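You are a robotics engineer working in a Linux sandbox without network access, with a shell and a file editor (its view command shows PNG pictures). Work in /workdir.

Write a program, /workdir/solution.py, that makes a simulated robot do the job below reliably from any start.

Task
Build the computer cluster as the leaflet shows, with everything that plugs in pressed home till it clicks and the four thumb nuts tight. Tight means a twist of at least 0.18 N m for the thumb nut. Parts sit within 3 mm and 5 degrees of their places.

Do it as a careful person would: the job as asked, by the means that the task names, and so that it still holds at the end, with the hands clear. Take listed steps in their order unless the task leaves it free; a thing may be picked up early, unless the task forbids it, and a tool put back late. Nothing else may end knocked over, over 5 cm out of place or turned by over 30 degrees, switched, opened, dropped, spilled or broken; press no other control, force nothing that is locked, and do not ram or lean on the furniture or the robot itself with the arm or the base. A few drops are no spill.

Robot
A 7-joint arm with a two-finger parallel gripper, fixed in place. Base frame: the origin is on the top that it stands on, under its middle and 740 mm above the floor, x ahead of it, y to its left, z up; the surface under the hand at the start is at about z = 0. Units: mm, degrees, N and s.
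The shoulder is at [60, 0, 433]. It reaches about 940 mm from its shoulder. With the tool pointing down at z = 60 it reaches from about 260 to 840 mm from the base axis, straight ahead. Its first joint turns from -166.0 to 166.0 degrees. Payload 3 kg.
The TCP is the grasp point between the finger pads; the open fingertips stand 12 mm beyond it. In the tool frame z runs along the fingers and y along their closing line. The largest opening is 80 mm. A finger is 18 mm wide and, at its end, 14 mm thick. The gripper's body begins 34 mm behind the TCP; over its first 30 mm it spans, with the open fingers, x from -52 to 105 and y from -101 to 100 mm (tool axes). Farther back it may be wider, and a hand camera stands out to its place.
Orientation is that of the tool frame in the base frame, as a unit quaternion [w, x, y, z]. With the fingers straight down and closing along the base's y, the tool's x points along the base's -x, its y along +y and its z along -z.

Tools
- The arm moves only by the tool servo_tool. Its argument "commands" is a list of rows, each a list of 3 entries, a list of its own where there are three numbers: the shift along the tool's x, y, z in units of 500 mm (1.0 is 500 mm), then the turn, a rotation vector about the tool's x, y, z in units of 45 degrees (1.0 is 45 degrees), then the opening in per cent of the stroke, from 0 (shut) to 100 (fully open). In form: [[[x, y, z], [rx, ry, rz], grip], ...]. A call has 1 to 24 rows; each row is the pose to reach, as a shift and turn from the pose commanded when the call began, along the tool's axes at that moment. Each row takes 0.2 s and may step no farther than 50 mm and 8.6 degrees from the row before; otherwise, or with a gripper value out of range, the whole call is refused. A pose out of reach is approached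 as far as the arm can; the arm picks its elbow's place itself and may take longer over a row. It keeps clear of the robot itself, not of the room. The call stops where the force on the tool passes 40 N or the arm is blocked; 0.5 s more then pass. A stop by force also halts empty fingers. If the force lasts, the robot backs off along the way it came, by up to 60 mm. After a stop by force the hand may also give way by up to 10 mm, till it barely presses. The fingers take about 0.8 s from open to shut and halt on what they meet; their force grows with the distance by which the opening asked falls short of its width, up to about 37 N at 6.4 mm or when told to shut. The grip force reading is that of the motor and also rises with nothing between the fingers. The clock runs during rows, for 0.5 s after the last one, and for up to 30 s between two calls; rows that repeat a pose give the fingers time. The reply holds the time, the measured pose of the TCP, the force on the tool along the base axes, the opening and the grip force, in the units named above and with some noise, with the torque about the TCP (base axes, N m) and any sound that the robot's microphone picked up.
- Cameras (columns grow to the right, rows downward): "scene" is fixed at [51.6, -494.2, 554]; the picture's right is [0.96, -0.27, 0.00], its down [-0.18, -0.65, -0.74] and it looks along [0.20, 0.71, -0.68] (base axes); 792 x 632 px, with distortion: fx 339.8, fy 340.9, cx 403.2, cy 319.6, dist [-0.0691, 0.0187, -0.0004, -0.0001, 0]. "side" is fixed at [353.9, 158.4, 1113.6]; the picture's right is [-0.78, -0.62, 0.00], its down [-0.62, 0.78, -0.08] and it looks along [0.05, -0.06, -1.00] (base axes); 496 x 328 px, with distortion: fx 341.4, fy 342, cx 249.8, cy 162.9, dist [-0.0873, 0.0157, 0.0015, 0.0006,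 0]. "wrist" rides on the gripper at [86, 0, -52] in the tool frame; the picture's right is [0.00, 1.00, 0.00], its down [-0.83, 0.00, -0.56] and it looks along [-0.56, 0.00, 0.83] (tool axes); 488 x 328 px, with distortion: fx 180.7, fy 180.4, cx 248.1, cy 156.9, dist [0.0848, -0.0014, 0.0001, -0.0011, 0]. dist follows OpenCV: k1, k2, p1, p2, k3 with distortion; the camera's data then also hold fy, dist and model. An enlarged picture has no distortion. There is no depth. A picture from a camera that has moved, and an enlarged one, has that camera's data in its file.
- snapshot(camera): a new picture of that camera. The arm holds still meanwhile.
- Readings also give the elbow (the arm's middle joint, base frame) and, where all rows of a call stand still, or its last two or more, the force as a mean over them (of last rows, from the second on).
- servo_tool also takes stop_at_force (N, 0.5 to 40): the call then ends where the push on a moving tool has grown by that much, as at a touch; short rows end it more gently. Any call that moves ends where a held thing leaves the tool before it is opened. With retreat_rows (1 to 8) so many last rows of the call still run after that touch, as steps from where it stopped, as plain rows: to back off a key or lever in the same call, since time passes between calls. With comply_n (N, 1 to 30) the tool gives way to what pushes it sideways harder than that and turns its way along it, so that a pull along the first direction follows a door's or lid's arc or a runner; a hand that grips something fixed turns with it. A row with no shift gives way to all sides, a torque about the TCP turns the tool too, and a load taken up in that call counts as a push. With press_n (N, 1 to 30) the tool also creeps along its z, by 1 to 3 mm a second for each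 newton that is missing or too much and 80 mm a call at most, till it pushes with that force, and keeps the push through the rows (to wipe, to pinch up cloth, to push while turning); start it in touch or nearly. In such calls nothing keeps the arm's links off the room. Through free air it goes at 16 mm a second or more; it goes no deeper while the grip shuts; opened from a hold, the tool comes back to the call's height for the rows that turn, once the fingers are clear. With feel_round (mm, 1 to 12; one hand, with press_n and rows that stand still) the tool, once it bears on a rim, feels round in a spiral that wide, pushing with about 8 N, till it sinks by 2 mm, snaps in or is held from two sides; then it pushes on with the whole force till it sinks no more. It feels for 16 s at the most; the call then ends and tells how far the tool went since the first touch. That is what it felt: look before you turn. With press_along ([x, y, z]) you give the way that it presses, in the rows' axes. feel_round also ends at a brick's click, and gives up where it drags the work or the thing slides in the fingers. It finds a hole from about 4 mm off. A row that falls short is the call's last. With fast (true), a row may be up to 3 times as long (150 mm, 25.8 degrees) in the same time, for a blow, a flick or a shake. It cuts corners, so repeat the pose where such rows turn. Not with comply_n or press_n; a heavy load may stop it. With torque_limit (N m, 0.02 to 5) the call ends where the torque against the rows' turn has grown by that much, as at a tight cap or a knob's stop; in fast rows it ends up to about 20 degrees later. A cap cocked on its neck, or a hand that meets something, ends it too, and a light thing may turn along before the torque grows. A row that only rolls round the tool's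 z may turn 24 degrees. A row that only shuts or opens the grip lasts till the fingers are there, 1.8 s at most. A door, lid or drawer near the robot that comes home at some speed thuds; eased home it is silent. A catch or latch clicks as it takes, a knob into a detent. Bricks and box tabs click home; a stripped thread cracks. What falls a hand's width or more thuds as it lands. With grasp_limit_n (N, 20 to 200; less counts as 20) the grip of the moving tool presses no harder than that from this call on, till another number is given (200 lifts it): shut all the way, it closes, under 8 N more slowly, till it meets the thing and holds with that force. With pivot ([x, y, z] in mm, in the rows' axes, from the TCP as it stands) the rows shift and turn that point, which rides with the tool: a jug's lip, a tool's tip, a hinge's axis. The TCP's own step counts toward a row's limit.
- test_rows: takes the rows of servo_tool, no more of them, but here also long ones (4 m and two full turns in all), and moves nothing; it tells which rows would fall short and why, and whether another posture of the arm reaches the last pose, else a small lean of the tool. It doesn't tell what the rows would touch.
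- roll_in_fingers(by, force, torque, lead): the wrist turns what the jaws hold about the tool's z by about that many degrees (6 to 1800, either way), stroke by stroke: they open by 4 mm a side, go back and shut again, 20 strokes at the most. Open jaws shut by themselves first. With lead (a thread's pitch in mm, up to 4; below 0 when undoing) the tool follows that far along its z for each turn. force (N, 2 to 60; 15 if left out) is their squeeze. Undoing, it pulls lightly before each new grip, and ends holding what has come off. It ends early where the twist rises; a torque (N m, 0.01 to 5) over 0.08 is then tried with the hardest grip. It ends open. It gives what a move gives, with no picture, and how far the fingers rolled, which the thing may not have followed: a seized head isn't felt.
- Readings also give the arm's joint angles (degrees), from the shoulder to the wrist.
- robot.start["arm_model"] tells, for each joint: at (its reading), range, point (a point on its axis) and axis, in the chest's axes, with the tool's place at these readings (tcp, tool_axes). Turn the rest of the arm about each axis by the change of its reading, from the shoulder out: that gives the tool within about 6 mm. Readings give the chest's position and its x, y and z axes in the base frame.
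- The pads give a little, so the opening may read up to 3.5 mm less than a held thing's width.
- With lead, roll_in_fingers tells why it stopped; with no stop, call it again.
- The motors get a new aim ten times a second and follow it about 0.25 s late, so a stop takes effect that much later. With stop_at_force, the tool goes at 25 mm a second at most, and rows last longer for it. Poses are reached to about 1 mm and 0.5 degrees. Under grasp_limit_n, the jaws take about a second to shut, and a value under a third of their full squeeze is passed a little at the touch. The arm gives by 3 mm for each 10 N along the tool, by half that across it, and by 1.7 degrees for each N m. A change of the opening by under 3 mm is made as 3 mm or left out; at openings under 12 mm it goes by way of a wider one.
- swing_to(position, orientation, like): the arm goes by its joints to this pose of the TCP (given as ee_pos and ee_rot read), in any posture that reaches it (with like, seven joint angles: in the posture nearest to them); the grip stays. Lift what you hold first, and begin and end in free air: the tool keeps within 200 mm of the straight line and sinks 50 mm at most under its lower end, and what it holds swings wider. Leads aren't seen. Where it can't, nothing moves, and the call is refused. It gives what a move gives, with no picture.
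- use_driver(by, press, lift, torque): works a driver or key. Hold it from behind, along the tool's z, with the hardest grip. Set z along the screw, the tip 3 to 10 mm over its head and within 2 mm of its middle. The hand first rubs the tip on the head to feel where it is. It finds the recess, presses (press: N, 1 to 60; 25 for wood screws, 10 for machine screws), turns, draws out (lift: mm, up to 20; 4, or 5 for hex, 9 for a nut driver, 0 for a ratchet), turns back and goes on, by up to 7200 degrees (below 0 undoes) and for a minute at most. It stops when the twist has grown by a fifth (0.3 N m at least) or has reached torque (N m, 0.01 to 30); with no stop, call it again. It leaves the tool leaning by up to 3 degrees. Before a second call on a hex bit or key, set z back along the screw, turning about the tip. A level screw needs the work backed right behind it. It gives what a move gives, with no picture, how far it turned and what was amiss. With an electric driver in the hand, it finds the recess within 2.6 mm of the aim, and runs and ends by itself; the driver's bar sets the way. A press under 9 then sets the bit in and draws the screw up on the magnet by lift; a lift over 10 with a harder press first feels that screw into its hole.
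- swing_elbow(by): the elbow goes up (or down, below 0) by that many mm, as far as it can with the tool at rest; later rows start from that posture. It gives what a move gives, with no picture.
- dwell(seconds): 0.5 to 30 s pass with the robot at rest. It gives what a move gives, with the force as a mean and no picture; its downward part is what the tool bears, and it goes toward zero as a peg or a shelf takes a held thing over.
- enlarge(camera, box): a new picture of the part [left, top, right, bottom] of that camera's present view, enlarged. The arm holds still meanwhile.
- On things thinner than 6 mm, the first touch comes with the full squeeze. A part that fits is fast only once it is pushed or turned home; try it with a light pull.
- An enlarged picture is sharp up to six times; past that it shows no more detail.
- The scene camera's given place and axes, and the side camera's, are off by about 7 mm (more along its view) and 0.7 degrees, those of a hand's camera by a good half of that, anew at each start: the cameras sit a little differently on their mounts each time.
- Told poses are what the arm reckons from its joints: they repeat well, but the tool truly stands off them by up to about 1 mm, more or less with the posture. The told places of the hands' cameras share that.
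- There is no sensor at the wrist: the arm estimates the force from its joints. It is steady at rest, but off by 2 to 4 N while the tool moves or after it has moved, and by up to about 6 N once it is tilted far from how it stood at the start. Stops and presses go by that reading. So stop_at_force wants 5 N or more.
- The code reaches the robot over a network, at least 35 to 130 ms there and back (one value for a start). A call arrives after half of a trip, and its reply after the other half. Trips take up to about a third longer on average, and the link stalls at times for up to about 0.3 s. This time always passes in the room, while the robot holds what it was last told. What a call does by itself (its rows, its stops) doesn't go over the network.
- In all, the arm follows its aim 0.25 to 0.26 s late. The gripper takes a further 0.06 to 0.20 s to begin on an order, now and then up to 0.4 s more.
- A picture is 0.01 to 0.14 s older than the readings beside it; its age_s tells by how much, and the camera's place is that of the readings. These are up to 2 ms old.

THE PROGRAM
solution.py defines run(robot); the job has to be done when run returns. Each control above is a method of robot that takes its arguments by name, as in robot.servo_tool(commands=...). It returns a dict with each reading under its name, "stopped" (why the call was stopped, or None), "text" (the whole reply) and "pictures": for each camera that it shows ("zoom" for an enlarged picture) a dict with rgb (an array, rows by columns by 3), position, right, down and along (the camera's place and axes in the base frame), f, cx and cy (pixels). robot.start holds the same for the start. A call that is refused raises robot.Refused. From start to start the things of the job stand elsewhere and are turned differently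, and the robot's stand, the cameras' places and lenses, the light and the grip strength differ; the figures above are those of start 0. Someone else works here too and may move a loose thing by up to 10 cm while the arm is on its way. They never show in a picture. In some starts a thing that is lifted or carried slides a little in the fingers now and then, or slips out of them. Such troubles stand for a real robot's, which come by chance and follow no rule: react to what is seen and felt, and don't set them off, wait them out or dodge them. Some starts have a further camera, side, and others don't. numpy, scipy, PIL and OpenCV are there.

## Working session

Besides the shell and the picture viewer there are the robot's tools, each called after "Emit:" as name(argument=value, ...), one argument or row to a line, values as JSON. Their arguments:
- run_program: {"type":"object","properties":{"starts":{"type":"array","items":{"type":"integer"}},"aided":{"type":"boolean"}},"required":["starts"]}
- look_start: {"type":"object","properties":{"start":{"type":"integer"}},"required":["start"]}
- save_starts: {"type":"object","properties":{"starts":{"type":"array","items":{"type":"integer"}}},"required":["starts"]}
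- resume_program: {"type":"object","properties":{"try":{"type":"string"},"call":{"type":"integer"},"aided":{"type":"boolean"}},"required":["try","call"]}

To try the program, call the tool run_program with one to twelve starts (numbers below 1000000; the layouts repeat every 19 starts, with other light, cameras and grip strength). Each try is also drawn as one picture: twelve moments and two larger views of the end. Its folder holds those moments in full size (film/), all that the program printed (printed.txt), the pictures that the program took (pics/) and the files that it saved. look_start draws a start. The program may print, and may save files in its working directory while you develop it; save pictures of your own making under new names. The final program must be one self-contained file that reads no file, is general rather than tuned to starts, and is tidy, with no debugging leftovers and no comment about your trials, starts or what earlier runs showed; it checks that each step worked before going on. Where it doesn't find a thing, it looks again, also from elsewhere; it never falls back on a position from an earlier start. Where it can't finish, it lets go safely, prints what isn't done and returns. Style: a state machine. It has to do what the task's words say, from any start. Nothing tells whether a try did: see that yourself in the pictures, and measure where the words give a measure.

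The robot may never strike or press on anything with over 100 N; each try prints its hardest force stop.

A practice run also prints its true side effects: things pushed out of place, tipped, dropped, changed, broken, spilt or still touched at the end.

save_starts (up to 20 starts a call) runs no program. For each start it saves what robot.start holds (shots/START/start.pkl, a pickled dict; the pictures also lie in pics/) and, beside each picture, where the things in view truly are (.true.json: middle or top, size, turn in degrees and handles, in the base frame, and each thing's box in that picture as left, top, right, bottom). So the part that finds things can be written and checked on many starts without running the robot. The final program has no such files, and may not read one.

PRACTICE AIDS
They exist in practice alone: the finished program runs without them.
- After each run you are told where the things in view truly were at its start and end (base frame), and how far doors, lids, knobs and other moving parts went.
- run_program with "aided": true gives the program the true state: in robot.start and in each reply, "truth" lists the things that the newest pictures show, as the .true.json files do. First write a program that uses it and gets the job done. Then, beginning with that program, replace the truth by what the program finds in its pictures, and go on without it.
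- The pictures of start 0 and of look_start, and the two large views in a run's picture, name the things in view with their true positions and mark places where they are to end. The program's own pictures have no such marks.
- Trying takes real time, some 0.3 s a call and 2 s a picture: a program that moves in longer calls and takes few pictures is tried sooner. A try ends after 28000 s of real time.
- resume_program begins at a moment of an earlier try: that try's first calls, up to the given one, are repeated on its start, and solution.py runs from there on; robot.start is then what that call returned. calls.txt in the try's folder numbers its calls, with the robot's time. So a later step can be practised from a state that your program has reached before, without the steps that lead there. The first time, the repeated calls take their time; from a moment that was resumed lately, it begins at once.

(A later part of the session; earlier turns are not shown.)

```bash
cd /workdir; ls; ls dev runs; wc -l dev/p*.py; cat runs/010_start1/log.txt
```

```text
dev
pics
runs
shots
show_truth.py
solution.py
start0
dev:
build.py
calib0.py
devlib.py
exp_lib.py
grid.py
kin0.py
leaflet.png
meas.py
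p0_base.py
p1_models.py
p2_vision.py
p3_search.py
p4_body.py
p5_room.py
p6_arm.py
p7_eyes.py
shape.py
sheet.py
t_all.py
t_big.py
t_dbg.py
t_search.py
x8.npy
x_log.py
x_survey.py
x_wide.py

runs:
002_start1
003_start3
004_start3
005_start5
006_start8
006_start9
007_start0
007_start13
007_start3
007_start9
008_start0
008_start13
008_start16
009_start1
009_start2
009_start3
009_start4
009_start5
009_start6
009_start7
009_start8
010_start1
010_start10
010_start11
010_start12
010_start14
010_start15
010_start4
010_start9
   97 dev/p0_base.py
  259 dev/p1_models.py
  274 dev/p2_vision.py
  136 dev/p3_search.py
  154 dev/p4_body.py
  149 dev/p5_room.py
   74 dev/p6_arm.py
  102 dev/p7_eyes.py
 1245 total
white [189. 189. 181.] 10
hunt [('leaflet', [644.0, 257.0, 93.0], 0.4), ('leaflet', [634.0, 55.0, 93.0], 0.25)]
-- leaflet 20 3 12.6 143
white [208. 208. 198.] 58
-- fine 117 4 51.0 170
hunt [('board', [118.0, 444.0, 6.0], 0.58), ('board', [197.0, 460.0, 6.0], 0.2)]
calib 10.0 [-4.52 -0.15 -4.48  0.31  0.03  0.02] 0.08147274571224561 [np.float64(0.88), np.float64(0.86), np.float64(0.86), np.float64(0.8), np.float64(0.85), np.float64(0.87), np.float64(0.83), np.float64(0.82)]
calib 3.0 [-4.52 -0.13 -4.48  0.31  0.03  0.02] 0.08036598057188798 [np.float64(0.88), np.float64(0.87), np.float64(0.85), np.float64(0.82), np.float64(0.86), np.float64(0.88), np.float64(0.86), np.float64(0.85)]
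calib 1.5 [-4.52 -0.13 -4.48  0.31  0.03  0.02] 0.08039267000142092 [np.float64(0.88), np.float64(0.87), np.float64(0.86), np.float64(0.81), np.float64(0.86), np.float64(0.88), np.float64(0.86), np.float64(0.85)]
-- calib 166 12 82.7 331
hunt [('deck', [248.0, -114.0, 12.0], 0.69)]
hunt [('base', [282.0, 150.0, 45.0], 0.57), ('base', [407.0, 443.0, 45.0], 0.25)]
hunt [('card tray', [402.0, 425.0, 8.0], 0.84)]
hunt [('power tray', [397.0, -133.0, 9.0], 0.76)]
hunt [('red', [278.0, 296.0, 10.0], 0.75)]
hunt [('yellow', [374.0, 545.0, 9.0], 0.76)]
hunt [('blue', [381.0, 90.0, 9.0], 0.77)]
hunt [('purple', [467.0, 273.0, 9.0], 0.78)]
hunt [('nut', [594.0, -164.0, 9.0], 0.89), ('nut', [429.0, -325.0, 9.0], 0.87), ('nut', [542.0, -111.0, 9.0], 0.86), ('nut', [353.0, -378.0, 10.0], 0.85)]
hunt [('fuse', [371.0, 2.0, 3.0], 0.81)]
hunt [('drive', [449.0, 71.0, 6.0], 0.76), ('drive', [404.0, 192.0, 6.0], 0.75), ('power', [470.0, -60.0, 10.0], 0.74), ('drive', [186.0, 583.0, 5.0], 0.63), ('power', [533.0, 16.0, 18.0], 0.4), ('drive', [733.0, -140.0, 8.0], 0.3)]
hunt [('spacer', [471.0, 13.0, 31.0], 0.84), ('spacer', [386.0, 143.0, 31.0], 0.82), ('spacer', [182.0, 184.0, 31.0], 0.81), ('spacer', [197.0, -299.0, 13.0], 0.47), ('spacer', [125.0, 423.0, 8.0], 0.46)]
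-- found 346 60 82.7 415
-- close 519 72 235.1 419
{'servo_tool': (63, 65.3), 'swing_to': (65, 126.5), 'enlarge': (118, 119.2)}
```

```bash
cd /workdir/dev; cat p0_base.py p1_models.py
```

```text
"""Builds the computer cluster of the leaflet with one arm and its wrist camera.

Every thing on the table has a model made of boxes and cylinders. The models are fitted to the
wrist camera's pictures, and grips and paths are planned among them. Plug-in parts that lie flat
are first stood up in their tray's holder and then taken again from above.
Units are mm, degrees and N; a pose is a 4 x 4 matrix.
"""
import itertools
from functools import cached_property, lru_cache

import cv2
import numpy as np
from scipy.optimize import least_squares
from scipy.spatial import ConvexHull
from scipy.spatial.transform import Rotation

cv2.setNumThreads(1)
EX, EY, EZ = AXES = np.eye(3)


# ----------------------------------------------------------------------------- poses

def unit(v):
    v = np.asarray(v, float)
    return v / np.maximum(np.linalg.norm(v, axis=-1, keepdims=True), 1e-9)


def pose(place=(0, 0, 0), axes=AXES):
    out = np.eye(4)
    out[:3, :3], out[:3, 3] = axes, place
    return out


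def shift(x=0.0, y=0.0, z=0.0):
    return pose((x, y, z))


def turn(axis, degrees):
    return pose(axes=Rotation.from_rotvec(unit(axis) * np.radians(degrees)).as_matrix())


def flat(x, y, z, yaw):
    return shift(x, y, z) @ turn(EZ, yaw)


def inverse(t):
    return np.linalg.inv(t)


def carry(t, points):
    """Points as a pose carries them; with several poses, one set of points for each."""
    return np.asarray(points) @ np.swapaxes(t[..., :3, :3], -1, -2) + (t[:3, 3] if t.ndim == 2 else t[:, None, :3, 3])


def lowest(t, points):
    """The height of the lowest of the carried points."""
    return (t[..., 2, :3] @ np.transpose(points)).min(-1) + t[..., 2, 3]


def moved(t, by):
    """The pose t, shifted along the base's axes."""
    return pose(t[:3, 3] + by, t[:3, :3])


def twist(t):
    """Shift and rotation vector of a pose."""
    return np.r_[t[:3, 3], Rotation.from_matrix(t[:3, :3]).as_rotvec(degrees=True)]


def untwist(v):
    return pose(v[:3], Rotation.from_rotvec(v[3:], degrees=True).as_matrix())


def apart(a, b):
    """Distance and angle between two poses."""
    v = twist(inverse(a) @ b)
    return np.linalg.norm(v[:3]), np.linalg.norm(v[3:])


def heading(v):
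    return np.degrees(np.arctan2(v[1], v[0]))


def angle(a, b):
    return np.degrees(np.arccos(np.clip(np.dot(unit(a), unit(b)), -1, 1)))


def spread(lo, hi, step):
    """The middles of equal cells, no longer than step, from lo to hi."""
    n = max(1, int(np.ceil((hi - lo) / step)))
    return lo + (np.arange(n) + 0.5) * (hi - lo) / n


def lattice(*ranges):
    return np.stack(np.meshgrid(*ranges, indexing="ij"), -1).reshape(-1, len(ranges))


# ----------------------------------------------------------------------------- models

class Solid:
    """A box, or an upright cylinder within that box. One without thickness is a mark on a face."""

    def __init__(self, x, y, z, colour=None, round=False, hard=True, edges=True, corner=1.0):
        lo, hi = np.array([r if np.ndim(r) else (r, r) for r in (x, y, z)], float).T
        self.lo, self.hi, self.middle, self.half = lo, hi, (lo + hi) / 2, (hi - lo) / 2
        self.mark = self.half.min() == 0
        self.colour, self.round, self.corner, self.edges = colour, round, corner, edges
        self.hard, self.corners = hard and not self.mark, lattice(*zip(lo, hi))

    def edge_samples(self, step):
        """Rows of point, tangent, the normals of both faces, and a cylinder's radius for its outline."""
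        rows = []
        if self.round:
            radius = self.half[0]
            for a in spread(0, 2 * np.pi, min(step / radius, 0.6)):
                out = np.array([np.cos(a), np.sin(a), 0])
                for end in ([1] if self.mark else [-1, 1]):
                    point = self.middle + radius * out + end * self.half[2] * EZ
                    rows.append(np.r_[point, np.cross(EZ, out), end * EZ, EZ if self.mark else out, 0])
            if not self.mark:
                for z, side in lattice(spread(self.lo[2] + 1, self.hi[2] - 1, step), [-radius, radius]):
                    rows.append(np.r_[self.middle[:2], z, EZ, 0 * EZ, 0 * EZ, side])
            return rows
        for k in range(3):
            if self.half[k] < self.corner + 0.7:
                continue
            i, j = (k + 1) % 3, (k + 2) % 3
            for a, b in itertools.product(*([-1, 1] if self.half[n] else [1] for n in (i, j))):
                normals = (a * AXES[i], b * AXES[j])
                if self.mark:
                    normals = (AXES[np.argmin(self.half)],) * 2
                for s in spread(self.corner - self.half[k], self.half[k] - self.corner, step):
                    point = self.middle + a * self.half[i] * AXES[i] + b * self.half[j] * AXES[j] + s * AXES[k]
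                    rows.append(np.r_[point, AXES[k], normals[0], normals[1], 0])
        return rows

    def skin_samples(self, step, rim=False):
        """Rows of point and normal all over the surface; with rim, out to the very edges."""
        def ticks(k, step=step):
            if rim:
                return np.linspace(self.lo[k], self.hi[k], int(np.ceil(2 * self.half[k] / step)) + 1)
            return spread(self.lo[k], self.hi[k], min(step, max(self.half[k], 2.5)))

        faces = []
        for k, side in itertools.product(range(3), (-1, 1)):
            if (self.mark and (self.half[k] or side < 0)) or (self.round and k < 2):
                continue
            points = lattice(*([self.middle[k] + side * self.half[k]] if n == k else ticks(n) for n in range(3)))
            if self.round:
                points = points[np.linalg.norm((points - self.middle)[:, :2], axis=1) < self.half[0]]
            faces.append(np.c_[points, np.tile(side * AXES[k], (len(points), 1))])
        if self.round and not self.mark:
            a, z = lattice(spread(0, 2 * np.pi, min(step / self.half[0], 0.8)), ticks(2)).T
            out = np.c_[np.cos(a), np.sin(a), 0 * a]
            faces.append(np.c_[self.middle[:2] + self.half[0] * out[:, :2], z, out])
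        return np.vstack(faces)


def about(middle, size):
    return middle - size / 2, middle + size / 2


def cylinder(x, y, diameter, z, colour=None, **more):
    return Solid(about(x, diameter), about(y, diameter), z, colour, round=True, **more)


def slotted(x, y, block, slot, z, colour, inside=None):
    """A socket or a tray's holder: a block with the mouth of a slot on its top."""
    return [Solid(about(x, block[0]), about(y, block[1]), z, colour),
            Solid(about(x, slot[0]), about(y, slot[1]), z[1], inside)]


class Model:
    """The shape and the colours of one kind of thing."""

    def __init__(self, solids, step):
        self.solids, self.step = solids, step
        hard = [s for s in solids if s.hard]
        self.middles, self.halves = np.array([s.middle for s in hard]), np.array([s.half for s in hard])
        self.rounds = np.array([s.round for s in hard])
        self.lo, self.hi = (self.middles - self.halves).min(0), (self.middles + self.halves).max(0)
        self.middle, self.radius = (self.lo + self.hi) / 2, np.linalg.norm(self.hi - self.lo) / 2
        self.corners = lattice(*zip(self.lo, self.hi))
        self.colours = sorted({s.colour for s in solids if s.colour})

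    def distance(self, points):
        """Signed distance of points, given in the model's frame, from its surface."""
        d = np.abs(points[..., None, :] - self.middles)
        d[..., self.rounds, :2] = np.linalg.norm(d[..., self.rounds, :2], axis=-1, keepdims=True) * [1, 0]
        d -= self.halves
        return (np.linalg.norm(np.maximum(d, 0), axis=-1) + np.minimum(d.max(-1), 0)).min(-1)

    def hides(self, points, eye):
        """Which points lie behind the model as seen from eye; all in the model's frame."""
        ray = eye - points
        slope = 1 / np.where(np.abs(ray) < 1e-6, 1e-6, ray)[:, None]
        start = points[:, None] - self.middles
        a, b = (-self.halves - start) * slope, (self.halves - start) * slope
        near, far = np.minimum(a, b).max(-1), np.maximum(a, b).min(-1)
        if self.rounds.any():
            s, r = start[:, self.rounds, :2], ray[:, None, :2]
            rr = (r * r).sum(-1) + 1e-9
            mid = -(s * r).sum(-1) / rr
            room = mid ** 2 - ((s * s).sum(-1) - self.halves[self.rounds, 0] ** 2) / rr
            half = np.sqrt(np.abs(room)) * np.sign(room)
            near[:, self.rounds] = np.maximum(near[:, self.rounds], mid - half)
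            far[:, self.rounds] = np.minimum(far[:, self.rounds], mid + half)
        return ((np.maximum(near, 0) < far) & (near < 1)).any(1)

    @cached_property
    def edges(self):
        rows = np.array([row for s in self.solids if s.edges for row in s.edge_samples(self.step)])
        return rows[(rows[:, 12] != 0) | (self.distance(rows[:, :3] + 0.1 * (rows[:, 6:9] + rows[:, 9:12])) > 0)]

    def edges_from(self, eye):
        """Points and tangents of the edges, which of them an eye sees, and the points lifted off the surface."""
        points, tangents, one, two, radius = np.split(self.edges, [3, 6, 9, 12], axis=1)
        sight = unit(eye - points)
        side = unit(np.cross(tangents, sight)) * radius
        points = points + side
        lifted = points + 0.1 * (one + two + unit(side))
        facing = (np.maximum((one * sight).sum(1), (two * sight).sum(1)) > 0.12) | (radius[:, 0] != 0)
        facing &= np.abs((tangents * sight).sum(1)) < 0.97
        facing[facing] = ~self.hides(lifted[facing], eye)
        return points, tangents, facing, lifted

    @cached_property
    def skin(self):
        """Points, normals and colours on the faces that show a known colour."""
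        rows, colours = [], []
        for k, solid in enumerate(self.solids):
            if solid.colour:
                own = solid.skin_samples(self.step * 1.4)
                own = own[self.distance(own[:, :3] + 0.1 * own[:, 3:]) > 0]
                for mark in self.solids[k + 1:]:
                    if mark.mark:
                        own = own[(np.abs(own[:, :3] - mark.middle) > mark.half + 0.5).any(1)]
                rows.append(own)
                colours += [solid.colour] * len(own)
        rows = np.vstack(rows)
        return rows[:, :3], rows[:, 3:], np.array(colours)

    @lru_cache(maxsize=None)
    def look_from(self, direction, most):
        """What shows from a direction: short pieces of edges as starts and ends, and patches as colour, points and weight."""
        def thinned(points, count):
            points = points[np.random.default_rng(0).permutation(len(points))[:int(count) + 2]]
            return np.float32(np.c_[points, np.ones(len(points))].T)

        eye = self.middle + unit(direction) * (300 + 2 * self.radius)
        rims, tangents, shown, _ = self.edges_from(eye)
        points, normals, colours = self.skin
        seen = (normals * unit(eye - points)).sum(1) > 0.25
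        seen[seen] = ~self.hides((points + 0.1 * normals)[seen], eye)
        names, counts = np.unique(colours[seen], return_counts=True)
        weights = np.minimum(counts, 12) * np.where(names == "pale", 0.4, 1.0) * counts ** 0.25
        patches = [(name, thinned(points[seen & (colours == name)], 0.6 * most * weight), weight)
                   for name, weight in zip(names, weights / max(weights.sum(), 1))]
        most *= 2 if self.radius > 100 else 1
        return thinned(rims[shown], most), thinned((rims + tangents)[shown], most), patches

    @cached_property
    def shell(self):
        """Points all over the surface, for clearances."""
        points = np.vstack([s.skin_samples(np.clip(s.half.max() / 4, 3.5, 14), rim=True)[:, :3]
                            for s in self.solids if s.hard])
        return points[self.distance(points) > -0.3].astype(np.float32)


CARD_COLOURS = ("red", "yellow", "blue", "purple")
STUDS = lattice([-101.0, 101.0], [-51.0, 51.0])
BOARD_SEAT, STUD_TOP, BOARD_TOP, SOCKET_TOP, HOLDER_TOP, DECK_TOP = 16.0, 90.0, 1.6, 11.6, 14.0, 3.0
CARD_SOCKETS = {colour: (-72.0 + 40 * k, 22.0) for k, colour in enumerate(CARD_COLOURS)}
DRIVE_SOCKETS = [(x, -36.0) for x, _ in CARD_SOCKETS.values()]
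POWER_SOCKET, FUSE_SOCKET = (83.0, 14.0), (83.0, -26.0)
CARD_HOLDERS = [(x, 26.2) for x in (-72.0, -24.0, 24.0, 72.0)]
DRIVE_HOLDERS = [(x, -38.0) for x, _ in CARD_HOLDERS]
POWER_HOLDER, FUSE_HOLDER = (94.0, 24.0), (94.0, -30.0)


def card_model(colour):
    """Like all plug-in parts it stands along z with its tab below z = 0. Its fins face +x."""
    fins = [Solid(13.4, about(y, 1.9), (0, 36), colour) for y in (-10.6, 0, 10.6)]
    return Model([Solid((1, 13.4), (-22, 22), (0, 36), colour), Solid((-1, 1), (-28, 28), (0, 42), colour),
                  Solid((-1, 1), (-22.3, 8.9), (-7, 0), "brass"), Solid((-1, 1), (11.1, 22.3), (-7, 0), "brass"),
                  Solid((-2.4, -1), (-18, 18), (4, 36), edges=False)] + fins, 5)


def board_model():
    top = (BOARD_TOP, SOCKET_TOP)
    solids = [Solid((-111, 111), (-61, 61), (0, BOARD_TOP), "green", corner=5)]
    solids += [cylinder(x, y, 6.6, BOARD_TOP) for x, y in STUDS]
    for colour, (x, y) in CARD_SOCKETS.items():
        solids += slotted(x, y, (13.2, 54), (3.8, 46.5), top, colour)
    for x, y in DRIVE_SOCKETS:
        solids += slotted(x, y, (10.8, 30), (5.3, 22.4), top, "black")
    solids += slotted(*POWER_SOCKET, (14.2, 36.2), (5.5, 27.5), top, "pale")
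    return Model(solids + slotted(*FUSE_SOCKET, (10.2, 24.2), (3.5, 17.7), top, "orange"), 8)


def card_tray_model():
    solids = [Solid((-98.3, 98.3), (-61, 61), (1.5, 3.5), "dark", corner=6)]
    for card, drive in zip(CARD_HOLDERS, DRIVE_HOLDERS):
        solids += slotted(*card, (30, 62), (3.1, 46.8), (3.5, HOLDER_TOP), "dark")
        solids += slotted(*drive, (20, 36), (4.2, 21.7), (3.5, HOLDER_TOP), "dark")
    return Model(solids, 8)


def power_tray_model():
    solids = [Solid((-116.3, 116.3), (-55.2, 55.2), (1.5, 3.5), "dark", corner=6)]
    solids += slotted(*POWER_HOLDER, (26, 44), (5.4, 27.8), (3.5, HOLDER_TOP), "dark")
    solids += slotted(*FUSE_HOLDER, (14, 26), (2.2, 18), (3.5, HOLDER_TOP), "dark")
    return Model(solids + [cylinder(x, 28, 5.6, (3.5, 17.5)) for x in (-94, -48, -2, 44)], 6)


def base_model():
    solids = [Solid((-117.6, 117.6), (-67.8, 67.8), (0.5, 9.5), "steel", corner=8)]
    for x, y in STUDS:
        solids += [cylinder(x, y, 12.7, (9.5, BOARD_SEAT)), cylinder(x, y, 5.4, (BOARD_SEAT, 76)),
                   cylinder(x, y, 6, (76, 87.7)), cylinder(x, y, 3.5, (87.7, STUD_TOP))]
    return Model(solids, 6)


def deck_model():
    solids = [Solid((-7, 7), (-32, 32), (DECK_TOP, 23), "black", corner=4),
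              Solid((-111, 111), (-61, 61), (0, DECK_TOP), "pale", corner=6)]
    solids += [Solid(about(x, 50), (-25, 25), (DECK_TOP, 13), "grille", corner=4) for x in (-54.5, 54.5)]
    return Model(solids + [cylinder(x, y, 6.6, DECK_TOP) for x, y in STUDS], 8)


def leaflet_model():
    """An A3 sheet; y runs up from the middle of its lower edge."""
    cells = [Solid((x, x + 101), (93, 268), 0, corner=3) for x in (-202, -101, 0, 101)]
    drawings = [Solid(about(x, 46), about(y, 16), 0, "green", edges=False) for x, y in ((-48, 222), (52, 208), (153, 208))]
    prop = [Solid((-190, 190), (0.65 * depth, 297 - 1.55 * depth), (-depth, -2), edges=False) for depth in (40, 80, 120)]
    return Model([Solid((-210, 210), (0, 297), (-2, 0)), *prop, Solid((-202, 202), (8, 181), 0), *cells, *drawings,
                  Solid((39, 158), (13, 84), 0), *(cylinder(x, y, 10, 0, "brass") for x, y in lattice([47, 150], [20, 77]))], 12)


MODELS = {
    **{colour: card_model(colour) for colour in CARD_COLOURS},
    "drive": Model([Solid((-4.8, 4.8), (-14.7, 14.7), (0, 36), "pale"), Solid((-1.5, 1.5), (-10, 10), (-6, 0), "black"),
                    Solid(4.8, (-12.2, 12.2), (12, 28.2)), Solid(4.8, (-10, 10), (14.5, 25.5), "print", edges=False)], 3.5),
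    "power": Model([Solid((-10, 10), (-19, 19), (0, 26), "pale"), Solid((-2, 2), (-13, 3.8), (-6, 0), "black"),
                    Solid((-2, 2), (6.2, 13), (-6, 0), "black"), Solid((-5, 5), (4, 14), 26, "green"),
                    Solid(10, (-12, 12), (7, 19), "print", edges=False)], 3.5),
    "fuse": Model([Solid((-3.4, 3.4), (-9.2, 9.2), (0, 13), "orange"), Solid((-0.5, 0.5), (-8.2, 8.2), (-6, 0), "pale")], 2),
    "spacer": Model([cylinder(0, 0, 15, (0, 60), "black")], 3),
    "nut": Model([cylinder(0, 0, 25.4, (5, 16), "brass"), cylinder(0, 0, 14, (0, 5), edges=False),
                  cylinder(0, 0, 6.4, 16)], 4),
    "board": board_model(), "deck": deck_model(), "base": base_model(),
    "card tray": card_tray_model(), "power tray": power_tray_model(), "leaflet": leaflet_model(),
    "stand": Model([Solid((-180, 147), (-127, 217), (68, 100)), Solid((-200, -180), (-127, 217), (100, 900))], 12),
}
```

```bash
cd /workdir/dev; cat p2_vision.py p3_search.py
```

```text
# ----------------------------------------------------------------------------- pictures

# hue, saturation and brightness against the table's, each from and to
COLOURS = {
    "red": ((-14, 11), (0.35, 9), (0.08, 9)), "orange": ((14, 31), (0.33, 9), (0.35, 9)),
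    "brass": ((32, 66), (0.26, 0.72), (0.3, 9)), "yellow": ((42, 62), (0.48, 9), (0.1, 9)),
    "green": ((130, 172), (0.2, 9), (0.12, 9)), "blue": ((210, 238), (0.36, 9), (0.1, 9)),
    "purple": ((256, 297), (0.28, 9), (0.1, 9)), "black": (None, (-1, 9), (-1, 0.3)),
    "dark": (None, (-1, 0.36), (-1, 0.56)), "steel": ((190, 260), (0.04, 0.3), (0.4, 1.2)),
    "pale": (None, (-1, 0.22), (0.45, 9)),
}
LOOKS_LIKE = {"yellow": ("brass",), "brass": ("yellow", "orange"), "grille": ("black", "print"), "dark": ("black",),
              "black": ("print",)}


def within(value, bounds, soft):
    return np.clip(np.minimum(value - bounds[0], bounds[1] - value) / soft + 0.5, 0, 1)


class View:
    """An enlarged picture of the wrist camera, with the hand as it stood."""

    def __init__(self, picture, mount, tool, opening):
        self.rgb, self.f = picture["rgb"], picture["f"]
        self.centre = np.array([picture["cx"], picture["cy"]]) - 0.5
        self.size = np.array(self.rgb.shape[1::-1])
        axes = np.array([picture[k] for k in ("right", "down", "along")]).T
        self.told = pose(picture["position"], Rotation.from_matrix(axes).as_matrix())
        self.tool, self.opening, self.hand = tool, opening, hand_at(round(opening, 1))
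        self.aim(mount)
        self.white, self.known, self.hidden, self.maps = None, [], None, {}

    def aim(self, mount):
        """Takes account of how the camera truly sits on its mount."""
        self.camera = self.told @ mount
        self.eye, self.axes = self.camera[:3, 3], self.camera[:3, :3]

    def prepare(self, white, hidden):
        """Sets the table's colour, and the test for which places the room's fixtures hide."""
        self.white, self.hidden, self.maps = white, hidden, {}

    def discount(self, known):
        """Sets the things whose colours are not to count for any other."""
        self.known, self.maps = known, {key: found for key, found in self.maps.items() if key[0] in ("edges", "clear") and key[1]}

    def project(self, points):
        c = (points - self.eye) @ self.axes
        return c[..., :2] / np.maximum(c[..., 2:], 1) * self.f + self.centre

    def inside(self, pixels, margin=2):
        return ((pixels >= margin) & (pixels <= self.size - 1 - margin)).all(-1)

    def shows(self, point, radius):
        return self.inside(self.project(point), -radius * self.scale(point))

    def ground(self, pixels, z):
        """Where the rays through these pixels meet the level z."""
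        ray = np.insert((pixels - self.centre) / self.f, 2, 1, axis=-1) @ self.axes.T
        return self.eye + ray * ((z - self.eye[2]) / np.minimum(ray[..., 2:], -1e-3))

    def scale(self, point):
        """Pixels to the mm at a point."""
        return self.f / max((point - self.eye) @ self.axes[:, 2], 20)

    def outline(self, shapes, grow):
        """A mask of convex shapes, each given by its corners."""
        mask = np.zeros(self.rgb.shape[:2], np.uint8)
        for corners in shapes:
            if ((corners - self.eye) @ self.axes[:, 2]).min() > 10:
                cv2.fillConvexPoly(mask, cv2.convexHull(self.project(corners).round().astype(np.int32)), 1)
        return cv2.dilate(mask, np.ones((2 * int(grow) + 1,) * 2, np.uint8))

    def layer(self, name, level=0):
        """A map of the picture, halved level times: its tone, its edges' directions, what is in the clear, or a colour."""
        if (name, level) not in self.maps:
            if name == "tone":
                found = cv2.GaussianBlur(np.log(self.reduced(level) + 40), (0, 0), 0.7 if level == 0 else 0.3)
            elif name == "edges":
                found = self.edge_layer(level) * self.layer("clear", level)[..., None]
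            elif name == "due":
                found = 0.5 + 0.5 * self.layer("clear", level)
            elif level > 1:
                found = cv2.pyrDown(self.layer(name, level - 1))
            elif name == "clear":
                found = self.clear_layer(level)
            else:
                found = self.colour_layer(name, level) * self.layer("clear", level)
            self.maps[name, level] = found
        return self.maps[name, level]

    def reduced(self, level):
        rgb = self.rgb
        for _ in range(level):
            rgb = cv2.pyrDown(rgb)
        return np.float32(rgb)

    def clear_layer(self, level):
        rows, columns = (spread(0, end, 10) for end in self.size[::-1])
        hidden = self.hidden(self.ground(lattice(rows, columns)[:, ::-1], 10), self.eye).reshape(len(rows), -1)
        hidden = cv2.resize(np.float32(cv2.dilate(np.uint8(hidden), None)), tuple(self.size))
        fingers = [carry(self.tool, finger.corners) for finger in self.hand.fingers]
        return ((1 - hidden) * (1 - self.outline(fingers, 2 + self.scale(self.tool[:3, 3]))))[::level + 1, ::level + 1].copy()

    def edge_layer(self, level):
        tone = self.layer("tone", level)
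        del self.maps["tone", level]
        x, y = (cv2.Sobel(tone, -1, *order, scale=1 / 8) for order in ((1, 0), (0, 1)))
        even, odd = (cv2.transform(product, np.ones((1, 3))) for product in (x * x - y * y, 2 * x * y))
        strength = cv2.magnitude(even, odd) + (0.025 * 1.3 ** level) ** 2
        return cv2.GaussianBlur(cv2.merge([even / strength, odd / strength]), (0, 0), 0.8)

    def colour_layer(self, name, level):
        if name == "grille":
            return np.maximum(self.layer("black", level), self.layer("print", level))
        scale = self.scale(self.ground(self.size / 2, 10))
        shapes = [carry(thing.at, solid.corners) for thing in self.known if self.shows(thing.middle, thing.model.radius)
                  for solid in thing.model.solids
                  if solid.colour == name or name in LOOKS_LIKE.get(solid.colour, ()) and solid.half[2] > 1.5]
        free = 1 - self.outline(shapes, 1 + scale)[::level + 1, ::level + 1] if shapes else 1
        rgb = self.reduced(0 if name == "print" else level)
        balanced = cv2.transform(rgb, np.c_[np.diag(1 / self.white), 2 / self.white])
        hue, saturation, brightness = cv2.split(cv2.cvtColor(balanced, cv2.COLOR_RGB2HSV))
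        if name == "print":
            paper = cv2.morphologyEx(brightness, cv2.MORPH_CLOSE, np.ones((2 * int(scale + 1) + 1,) * 2, np.uint8))
            ink = within(1 - brightness / paper, (0.14, 9), 0.1) * (paper > 0.5) * (saturation < 0.25)
            ink = cv2.GaussianBlur(cv2.pyrDown(ink) if level else ink, (0, 0), 2 * scale / (level + 1))
            return within(ink, (0.17, 9), 0.2) * free
        hues, saturations, brightnesses = COLOURS[name]
        found = within(saturation, saturations, 0.4 * saturations[0] if hues else 0.1) * within(brightness, brightnesses, 0.1)
        return found * free * (within(hue - 360 * np.float32(hue > 330), hues, 5) if hues else 1)


def sample(image, pixels):
    return cv2.remap(image, pixels.astype(np.float32), None, cv2.INTER_LINEAR, borderMode=cv2.BORDER_REPLICATE)


class Edges:
    """A model's edges in one view, each with the steps in tone that cross its normal."""

    def __init__(self, model, at, view, reach, covers):
        points, tangents, seen, lifted = model.edges_from(carry(inverse(at), view.eye))
        points, lifted = carry(at, points), carry(at, lifted)
        seen &= view.inside(view.project(points), 3)
        for cover, place in [(view.hand, view.tool), *covers]:
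            back = inverse(place)
            seen[seen] = ~cover.hides(carry(back, lifted[seen]), carry(back, view.eye))
        self.view, self.index, self.count = view, np.flatnonzero(seen), int(seen.sum())
        self.local = carry(inverse(at), points[seen])
        if not self.count:
            return
        self.pixels = view.project(points[seen])
        along = unit(view.project(points[seen] + tangents[seen] @ at[:3, :3].T) - self.pixels)
        self.normals = along[:, ::-1] * [-1, 1]
        span = int(np.ceil(reach)) + 2
        line = self.pixels[:, None] + np.arange(-span, span + 1)[:, None] * self.normals[:, None]
        profile = sum(sample(view.layer("tone"), line + s * along[:, None]) for s in (-2, 0, 2)) / 3
        step = np.linalg.norm(profile[:, 2:] - profile[:, :-2], axis=2) / 2
        before, here, after = step[:, :-2], step[:, 1:-1], step[:, 2:]
        bend = np.minimum(before - 2 * here + after, -1e-6)
        self.offsets = np.arange(2 - span, span - 1) + np.clip((before - after) / (2 * bend), -0.5, 0.5)
        self.strength = np.where((here >= before) & (here > after), here ** 2 / (here ** 2 + 0.02 ** 2), 0)
        self.strength *= (here / step.max(1, keepdims=True).clip(1e-6)) ** 0.3

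    def misses(self, at, width):
        """For each point the way to the likeliest step (pixels), and how much that step counts."""
        now = ((self.view.project(carry(at, self.local)) - self.pixels) * self.normals).sum(1)
        way = self.offsets - now[:, None]
        worth = self.strength * np.exp(-0.5 * (way / width) ** 2)
        best = np.arange(self.count), worth.argmax(1)
        return way[best], worth[best]

    def slopes(self, at, frame):
        """How the points move along their normals with a small twist in the given frame."""
        view, points = self.view, carry(at, self.local)
        c = (points - view.eye) @ view.axes
        push = np.c_[self.normals, -(self.normals * c[:, :2]).sum(1) / c[:, 2]] * (view.f / c[:, 2:])
        push = push @ view.axes.T @ frame[:3, :3]
        return np.c_[push, np.cross(carry(inverse(frame), points), push) * np.radians(1)]


FREE = (30, 30, 30, 30, 30, 30)
LEVEL = (30, 30, 0.02, 0.01, 0.01, 30)


def fit(model, at, views, doubt=FREE, reach=3.0, covers=lambda view: (), frame=None):
    """Moves a model till its edges lie on the pictures' edges.

    doubt holds how far the pose may be off along and about the axes of frame (the model's own if not given),
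    reach how many mm the edges are looked for. Gives the pose and the share of the edges that were met.
    """
    hinge = shift(*model.middle) if frame is None else inverse(at) @ frame
    start, stiffness, support = at @ hinge, 1 / np.square(doubt), 0.0
    for part in (1.0, 0.45, 0.2):
        widths = [max(reach * part * view.scale(at[:3, 3]), 1.6) / 2 for view in views]
        found = [(Edges(model, at, view, 2.5 * width, covers(view)), width) for view, width in zip(views, widths)]
        found = [(edges, width) for edges, width in found if edges.count > 3]
        if not found:
            return at, 0.0
        for _ in range(4):
            normal, pull = np.diag(stiffness), -stiffness * twist(inverse(start) @ at @ hinge)
            for edges, width in found:
                way, worth = edges.misses(at, width)
                slopes = edges.slopes(at, at @ hinge)
                weighted = slopes.T * (worth / width ** 2 * min(1, 40 / edges.count))
                normal, pull = normal + weighted @ slopes, pull + weighted @ way
            at = at @ hinge @ untwist(np.linalg.solve(normal, pull)) @ inverse(hinge)
        support = np.concatenate([edges.misses(at, 1.0)[1] for edges, _ in found]).mean()
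    return at, float(support)


def likeness(model, poses, views, grain, samples=60):
    """How well the model, in each of many like poses, explains the pictures; grain is the mm that don't matter.

    With fewer than ten samples only the colours count.
    """
    outline, due = np.zeros((2, len(poses)))
    met, weights = np.zeros((2, len(model.colours), len(poses)))
    middles = carry(poses, [model.middle])[:, 0]
    for view in views:
        rows = np.flatnonzero(view.inside(view.project(middles), -model.radius * view.scale(view.ground(view.size / 2, 10))))
        if not len(rows):
            continue
        middle = middles[rows].mean(0)
        level = int(np.clip(np.round(np.log2(grain * view.scale(middle) / 1.6)), 0, 5))
        sight = unit(view.eye - middle) @ poses[rows[0], :3, :3]
        rims, ends, patches = model.look_from(tuple(np.round(sight * 4)), samples)
        lens = np.array([[view.f, 0, view.centre[0]], [0, view.f, view.centre[1]], [0, 0, 2 ** level]]) @ inverse(view.camera)[:3]
        lens = np.float32(lens @ poses[rows]).transpose(1, 0, 2).reshape(-1, 4)

        def project(points):
            x, y, z = (lens @ points).reshape(3, len(rows), -1)
            z = 1 / np.maximum(z, 1)
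            return x * z, y * z

        def read(name, x, y):
            return cv2.remap(view.layer(name, level), x, y, cv2.INTER_LINEAR)

        x, y = project(rims)
        share = read("due", x, y).mean(1)
        due[rows] += share
        for name, points, weight in patches:
            met[model.colours.index(name), rows] += weight * read(name, *project(points)).mean(1)
            weights[model.colours.index(name), rows] += weight * share
        if samples >= 10:
            found = read("edges", x, y)
            x, y = np.subtract(project(ends), (x, y))
            outline[rows] += ((found[..., 0] * (y * y - x * x) - found[..., 1] * (2 * x * y)) / (x * x + y * y + 1e-6)).mean(1)
    shares = np.clip(met / (weights + 1e-3), 0, 1)
    colour = np.exp((weights * np.log(shares + 0.05)).sum(0) / (weights.sum(0) + 1e-3)) - 0.05
    colour = colour.clip(0) * np.minimum(weights.sum(0) / 0.9, 1)
    return np.sqrt(colour * outline.clip(0) / np.maximum(due, 0.9)) if samples >= 10 else colour


def polish(model, at, views, scatter, grain, cost=lambda poses: 0):
    """Improves a pose by rounds of random trials; scatter holds the mm and degrees of the first, in the base's axes."""
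    random, scatter = np.random.default_rng(0), np.array(scatter, float)
    for _ in range(6):
        trials = random.normal(size=(160, 6)) * scatter * np.minimum(np.arange(160), 1)[:, None]
        poses = nudged(at, model.middle, trials)
        scores = likeness(model, poses, views, grain) - cost(poses)
        best = trials[np.argsort(-scores)[:14]]
        at = nudged(at, model.middle, best[:6].mean(0, keepdims=True))[0]
        scatter, grain = 0.35 * scatter + 0.65 * best.std(0), grain * 0.85
    return at


def nudged(at, middle, twists):
    """Many poses: at, shifted along the base's axes and turned about them through its point middle."""
    poses = np.tile(at, (len(twists), 1, 1))
    poses[:, :3, :3] = Rotation.from_rotvec(twists[:, 3:], degrees=True).as_matrix() @ at[:3, :3]
    poses[:, :3, 3] = carry(at, middle) + twists[:, :3] - poses[:, :3, :3] @ middle
    return poses


# ----------------------------------------------------------------------------- finding things

PLUGS = (*CARD_COLOURS, "drive", "power", "fuse")
UPRIGHT, ON_BACK = np.eye(4), turn(EY, -90)
RESTS = {**{kind: [ON_BACK, turn(EY, 90), turn(EX, 90), turn(EX, -90), turn(EX, 180), UPRIGHT] for kind in PLUGS},
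         "spacer": [UPRIGHT, turn(EX, 90)], "nut": [UPRIGHT, turn(EX, 180), turn(EX, 90)], "leaflet": [turn(EX, 57)]}
FURNITURE = ("board", "leaflet", "deck", "base", "card tray", "power tray")
FAINT, SURE = 0.3, 0.62


def rests_of(kind):
    return RESTS.get(kind, [UPRIGHT])


class Thing:
    """One thing on the table, where it is believed to be."""

    def __init__(self, kind, at, score=1.0):
        self.kind, self.model, self.at, self.score = kind, MODELS[kind], at, score

    @property
    def middle(self):
        return carry(self.at, self.model.middle)

    def distance(self, points):
        return self.model.distance(carry(inverse(self.at), points))


def resting(model, axes, places):
    """Poses of a model, turned so, with its middle over these places and its lowest point at their height."""
    poses = np.tile(axes, (len(places), 1, 1))
    poses[:, :3, 3] = places - np.r_[carry(axes, model.middle)[:2], lowest(axes, model.shell)]
    return poses


def headings(kind, rest, grain):
    """The ways that a thing may be turned on the table, in steps that move its rim by about two grains."""
    if kind in ("spacer", "nut") and abs(rest[2, 2]) > 0.9:
        return [rest]
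    full = 180 if kind in ("base", "deck", "spacer") else 360
    return [turn(EZ, yaw) @ rest for yaw in spread(0, full, np.degrees(2 * grain / MODELS[kind].radius))]


def grain_of(kind):
    return float(np.clip(MODELS[kind].radius / 9, 2.2, 12))


def tried(kind, rests, places, views, grain, samples):
    """A pose for each rest, heading and place, and how well each explains the pictures."""
    model = MODELS[kind]
    poses = [resting(model, axes, places) for rest in rests for axes in headings(kind, rest, grain)]
    return np.array(poses), np.array([likeness(model, like, views, grain, samples) for like in poses])


def peaks(marks, scores, gap, count):
    """The best few of some points or poses, of which no two have all their marks within gap."""
    left, found = np.argsort(-scores)[:min(3000, (scores > 0).sum())], []
    while len(found) < count and len(left):
        found.append(left[0])
        left = left[np.linalg.norm(marks[left] - marks[left[0]], axis=-1).max(-1) > gap]
    return found


def sightings(kind, rests, places, views, count):
    """The places where something most like this kind of thing shows; places gives places at a step."""
    grain = grain_of(kind)
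    places = places(2.6 * grain)
    scores = np.max([likeness(MODELS[kind], resting(MODELS[kind], axes, places), views, 3 * grain, 8)
                     for rest in rests for axes in headings(kind, rest, 5 * grain)], axis=0)
    places = places[np.argsort(-scores)[:min(600, (scores > 0.2 * scores.max()).sum())]]
    places = (places[:, None] + 0.65 * grain * lattice([-1, 1], [-1, 1], [0])).reshape(-1, 3)
    if not len(places):
        return places
    scores = tried(kind, rests, places, views, 1.3 * grain, 30)[1].max(0)
    return places[peaks(places[:, None], scores, 0.6 * MODELS[kind].radius + 6, count)]


def oddness(kind, poses):
    """How unlikely poses are for a thing at rest: sunk into the table, high up, tilted or turned over."""
    foot = lowest(poses, MODELS[kind].shell[::3])
    leans = np.degrees(np.arccos((poses[:, 2, :3] @ np.array([rest[2, :3] for rest in rests_of(kind)]).T).clip(-1, 1)))
    return 0.02 * np.maximum(-foot - 1, 0) + 0.001 * (np.abs(foot) + leans.min(1) + leans[:, 0].clip(0, 70))


def judged(kind, at, views, others):
    """A thing at the pose near this one that fits the edges, with a score for how well it explains the pictures."""
    model, near = MODELS[kind], [other for other in others if other.distance(carry(at, MODELS[kind].middle)) < 60]
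    doubt = (30, 30, 0.3, 0.1, 0.1, 30) if kind in FURNITURE else (30, 30, 30, 8, 8, 30)
    at, support = fit(model, at, views, doubt, 0.5 * grain_of(kind) + 1, frame=shift(*carry(at, model.middle)))
    sunk = max([0] + [-other.distance(carry(at, model.shell[::3])).min() - 2.5 for other in near])
    colour = likeness(model, at[None], views, 0.4 * grain_of(kind), 90)[0]
    return Thing(kind, at, np.sqrt(colour * support) - oddness(kind, at[None])[0] - 0.02 * sunk)


def recognise(kind, rests, place, views, others):
    """The thing of this kind, in or near one of these rests, that best explains what shows round a place."""
    model, grain, small = MODELS[kind], grain_of(kind), kind not in FURNITURE
    views = [view for view in views if view.shows(place, 1.2 * model.radius)]
    places = place * [1, 1, 0] + lattice(*[np.arange(-2, 3) * grain] * 2, [0, 7, 14, 21] if small else [0])
    scatter = (grain, grain, 4, 9, 9, 7) if small else (grain / 2, grain / 2, 0.01, 0.01, 0.01, 400 / model.radius)
    poses, scores = tried(kind, rests, places, views, grain, 40)
    poses, scores, found = poses.reshape(-1, 4, 4), scores.ravel(), [Thing(kind, shift(*(place - model.middle)), 0.0)]
    for k in peaks(carry(poses, model.corners[::7]), scores, 3.5 * grain, 4):
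        if scores[k] > max(0.8 * scores.max(), 0.1):
            at = polish(model, poses[k], views, scatter, 0.7 * grain, lambda trials: oddness(kind, trials))
            found.append(judged(kind, at, views, others))
    return best_of(found)


def best_of(things):
    return max(things, key=lambda thing: thing.score)


def reconsidered(thing, views, others):
    """The thing, or one of its kind in another rest where that explains the pictures better."""
    rests = rests_of(thing.kind)
    if thing.score > SURE or len(rests) == 1:
        return thing
    return best_of([thing, recognise(thing.kind, rests, thing.middle, views, others)])


def hunt(wanted, rests, places, views, others):
    """The likeliest things of some kinds that look alike; wanted tells how many of each, rests how many rests to try."""
    total, found = sum(wanted.values()), []
    sites = np.vstack([sightings(kind, rests_of(kind)[:rests], places, views, 2 * count + 1) for kind, count in wanted.items()])
    for k in peaks(sites[:, None], np.arange(len(sites), 0, -1), 12, len(sites)):
        if sum(thing.score > SURE for thing in found) < total:
            new = best_of([recognise(kind, rests_of(kind)[:rests], sites[k], views, others) for kind in wanted])
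            twins = [thing for thing in found if np.linalg.norm(thing.middle - new.middle) < 0.6 * new.model.radius]
            found = [thing for thing in found if thing not in twins] + [best_of([new, *twins])]
    found = [reconsidered(thing, views, others) for thing in sorted(found, key=lambda thing: -thing.score)[:total + 1]]
    found.sort(key=lambda thing: -thing.score)
    log('hunt', [(t.kind, t.middle.round().tolist(), round(float(t.score), 2)) for t in found])
    return [thing for kind, count in wanted.items() for thing in [t for t in found if t.kind == kind and t.score > FAINT][:count]]
```

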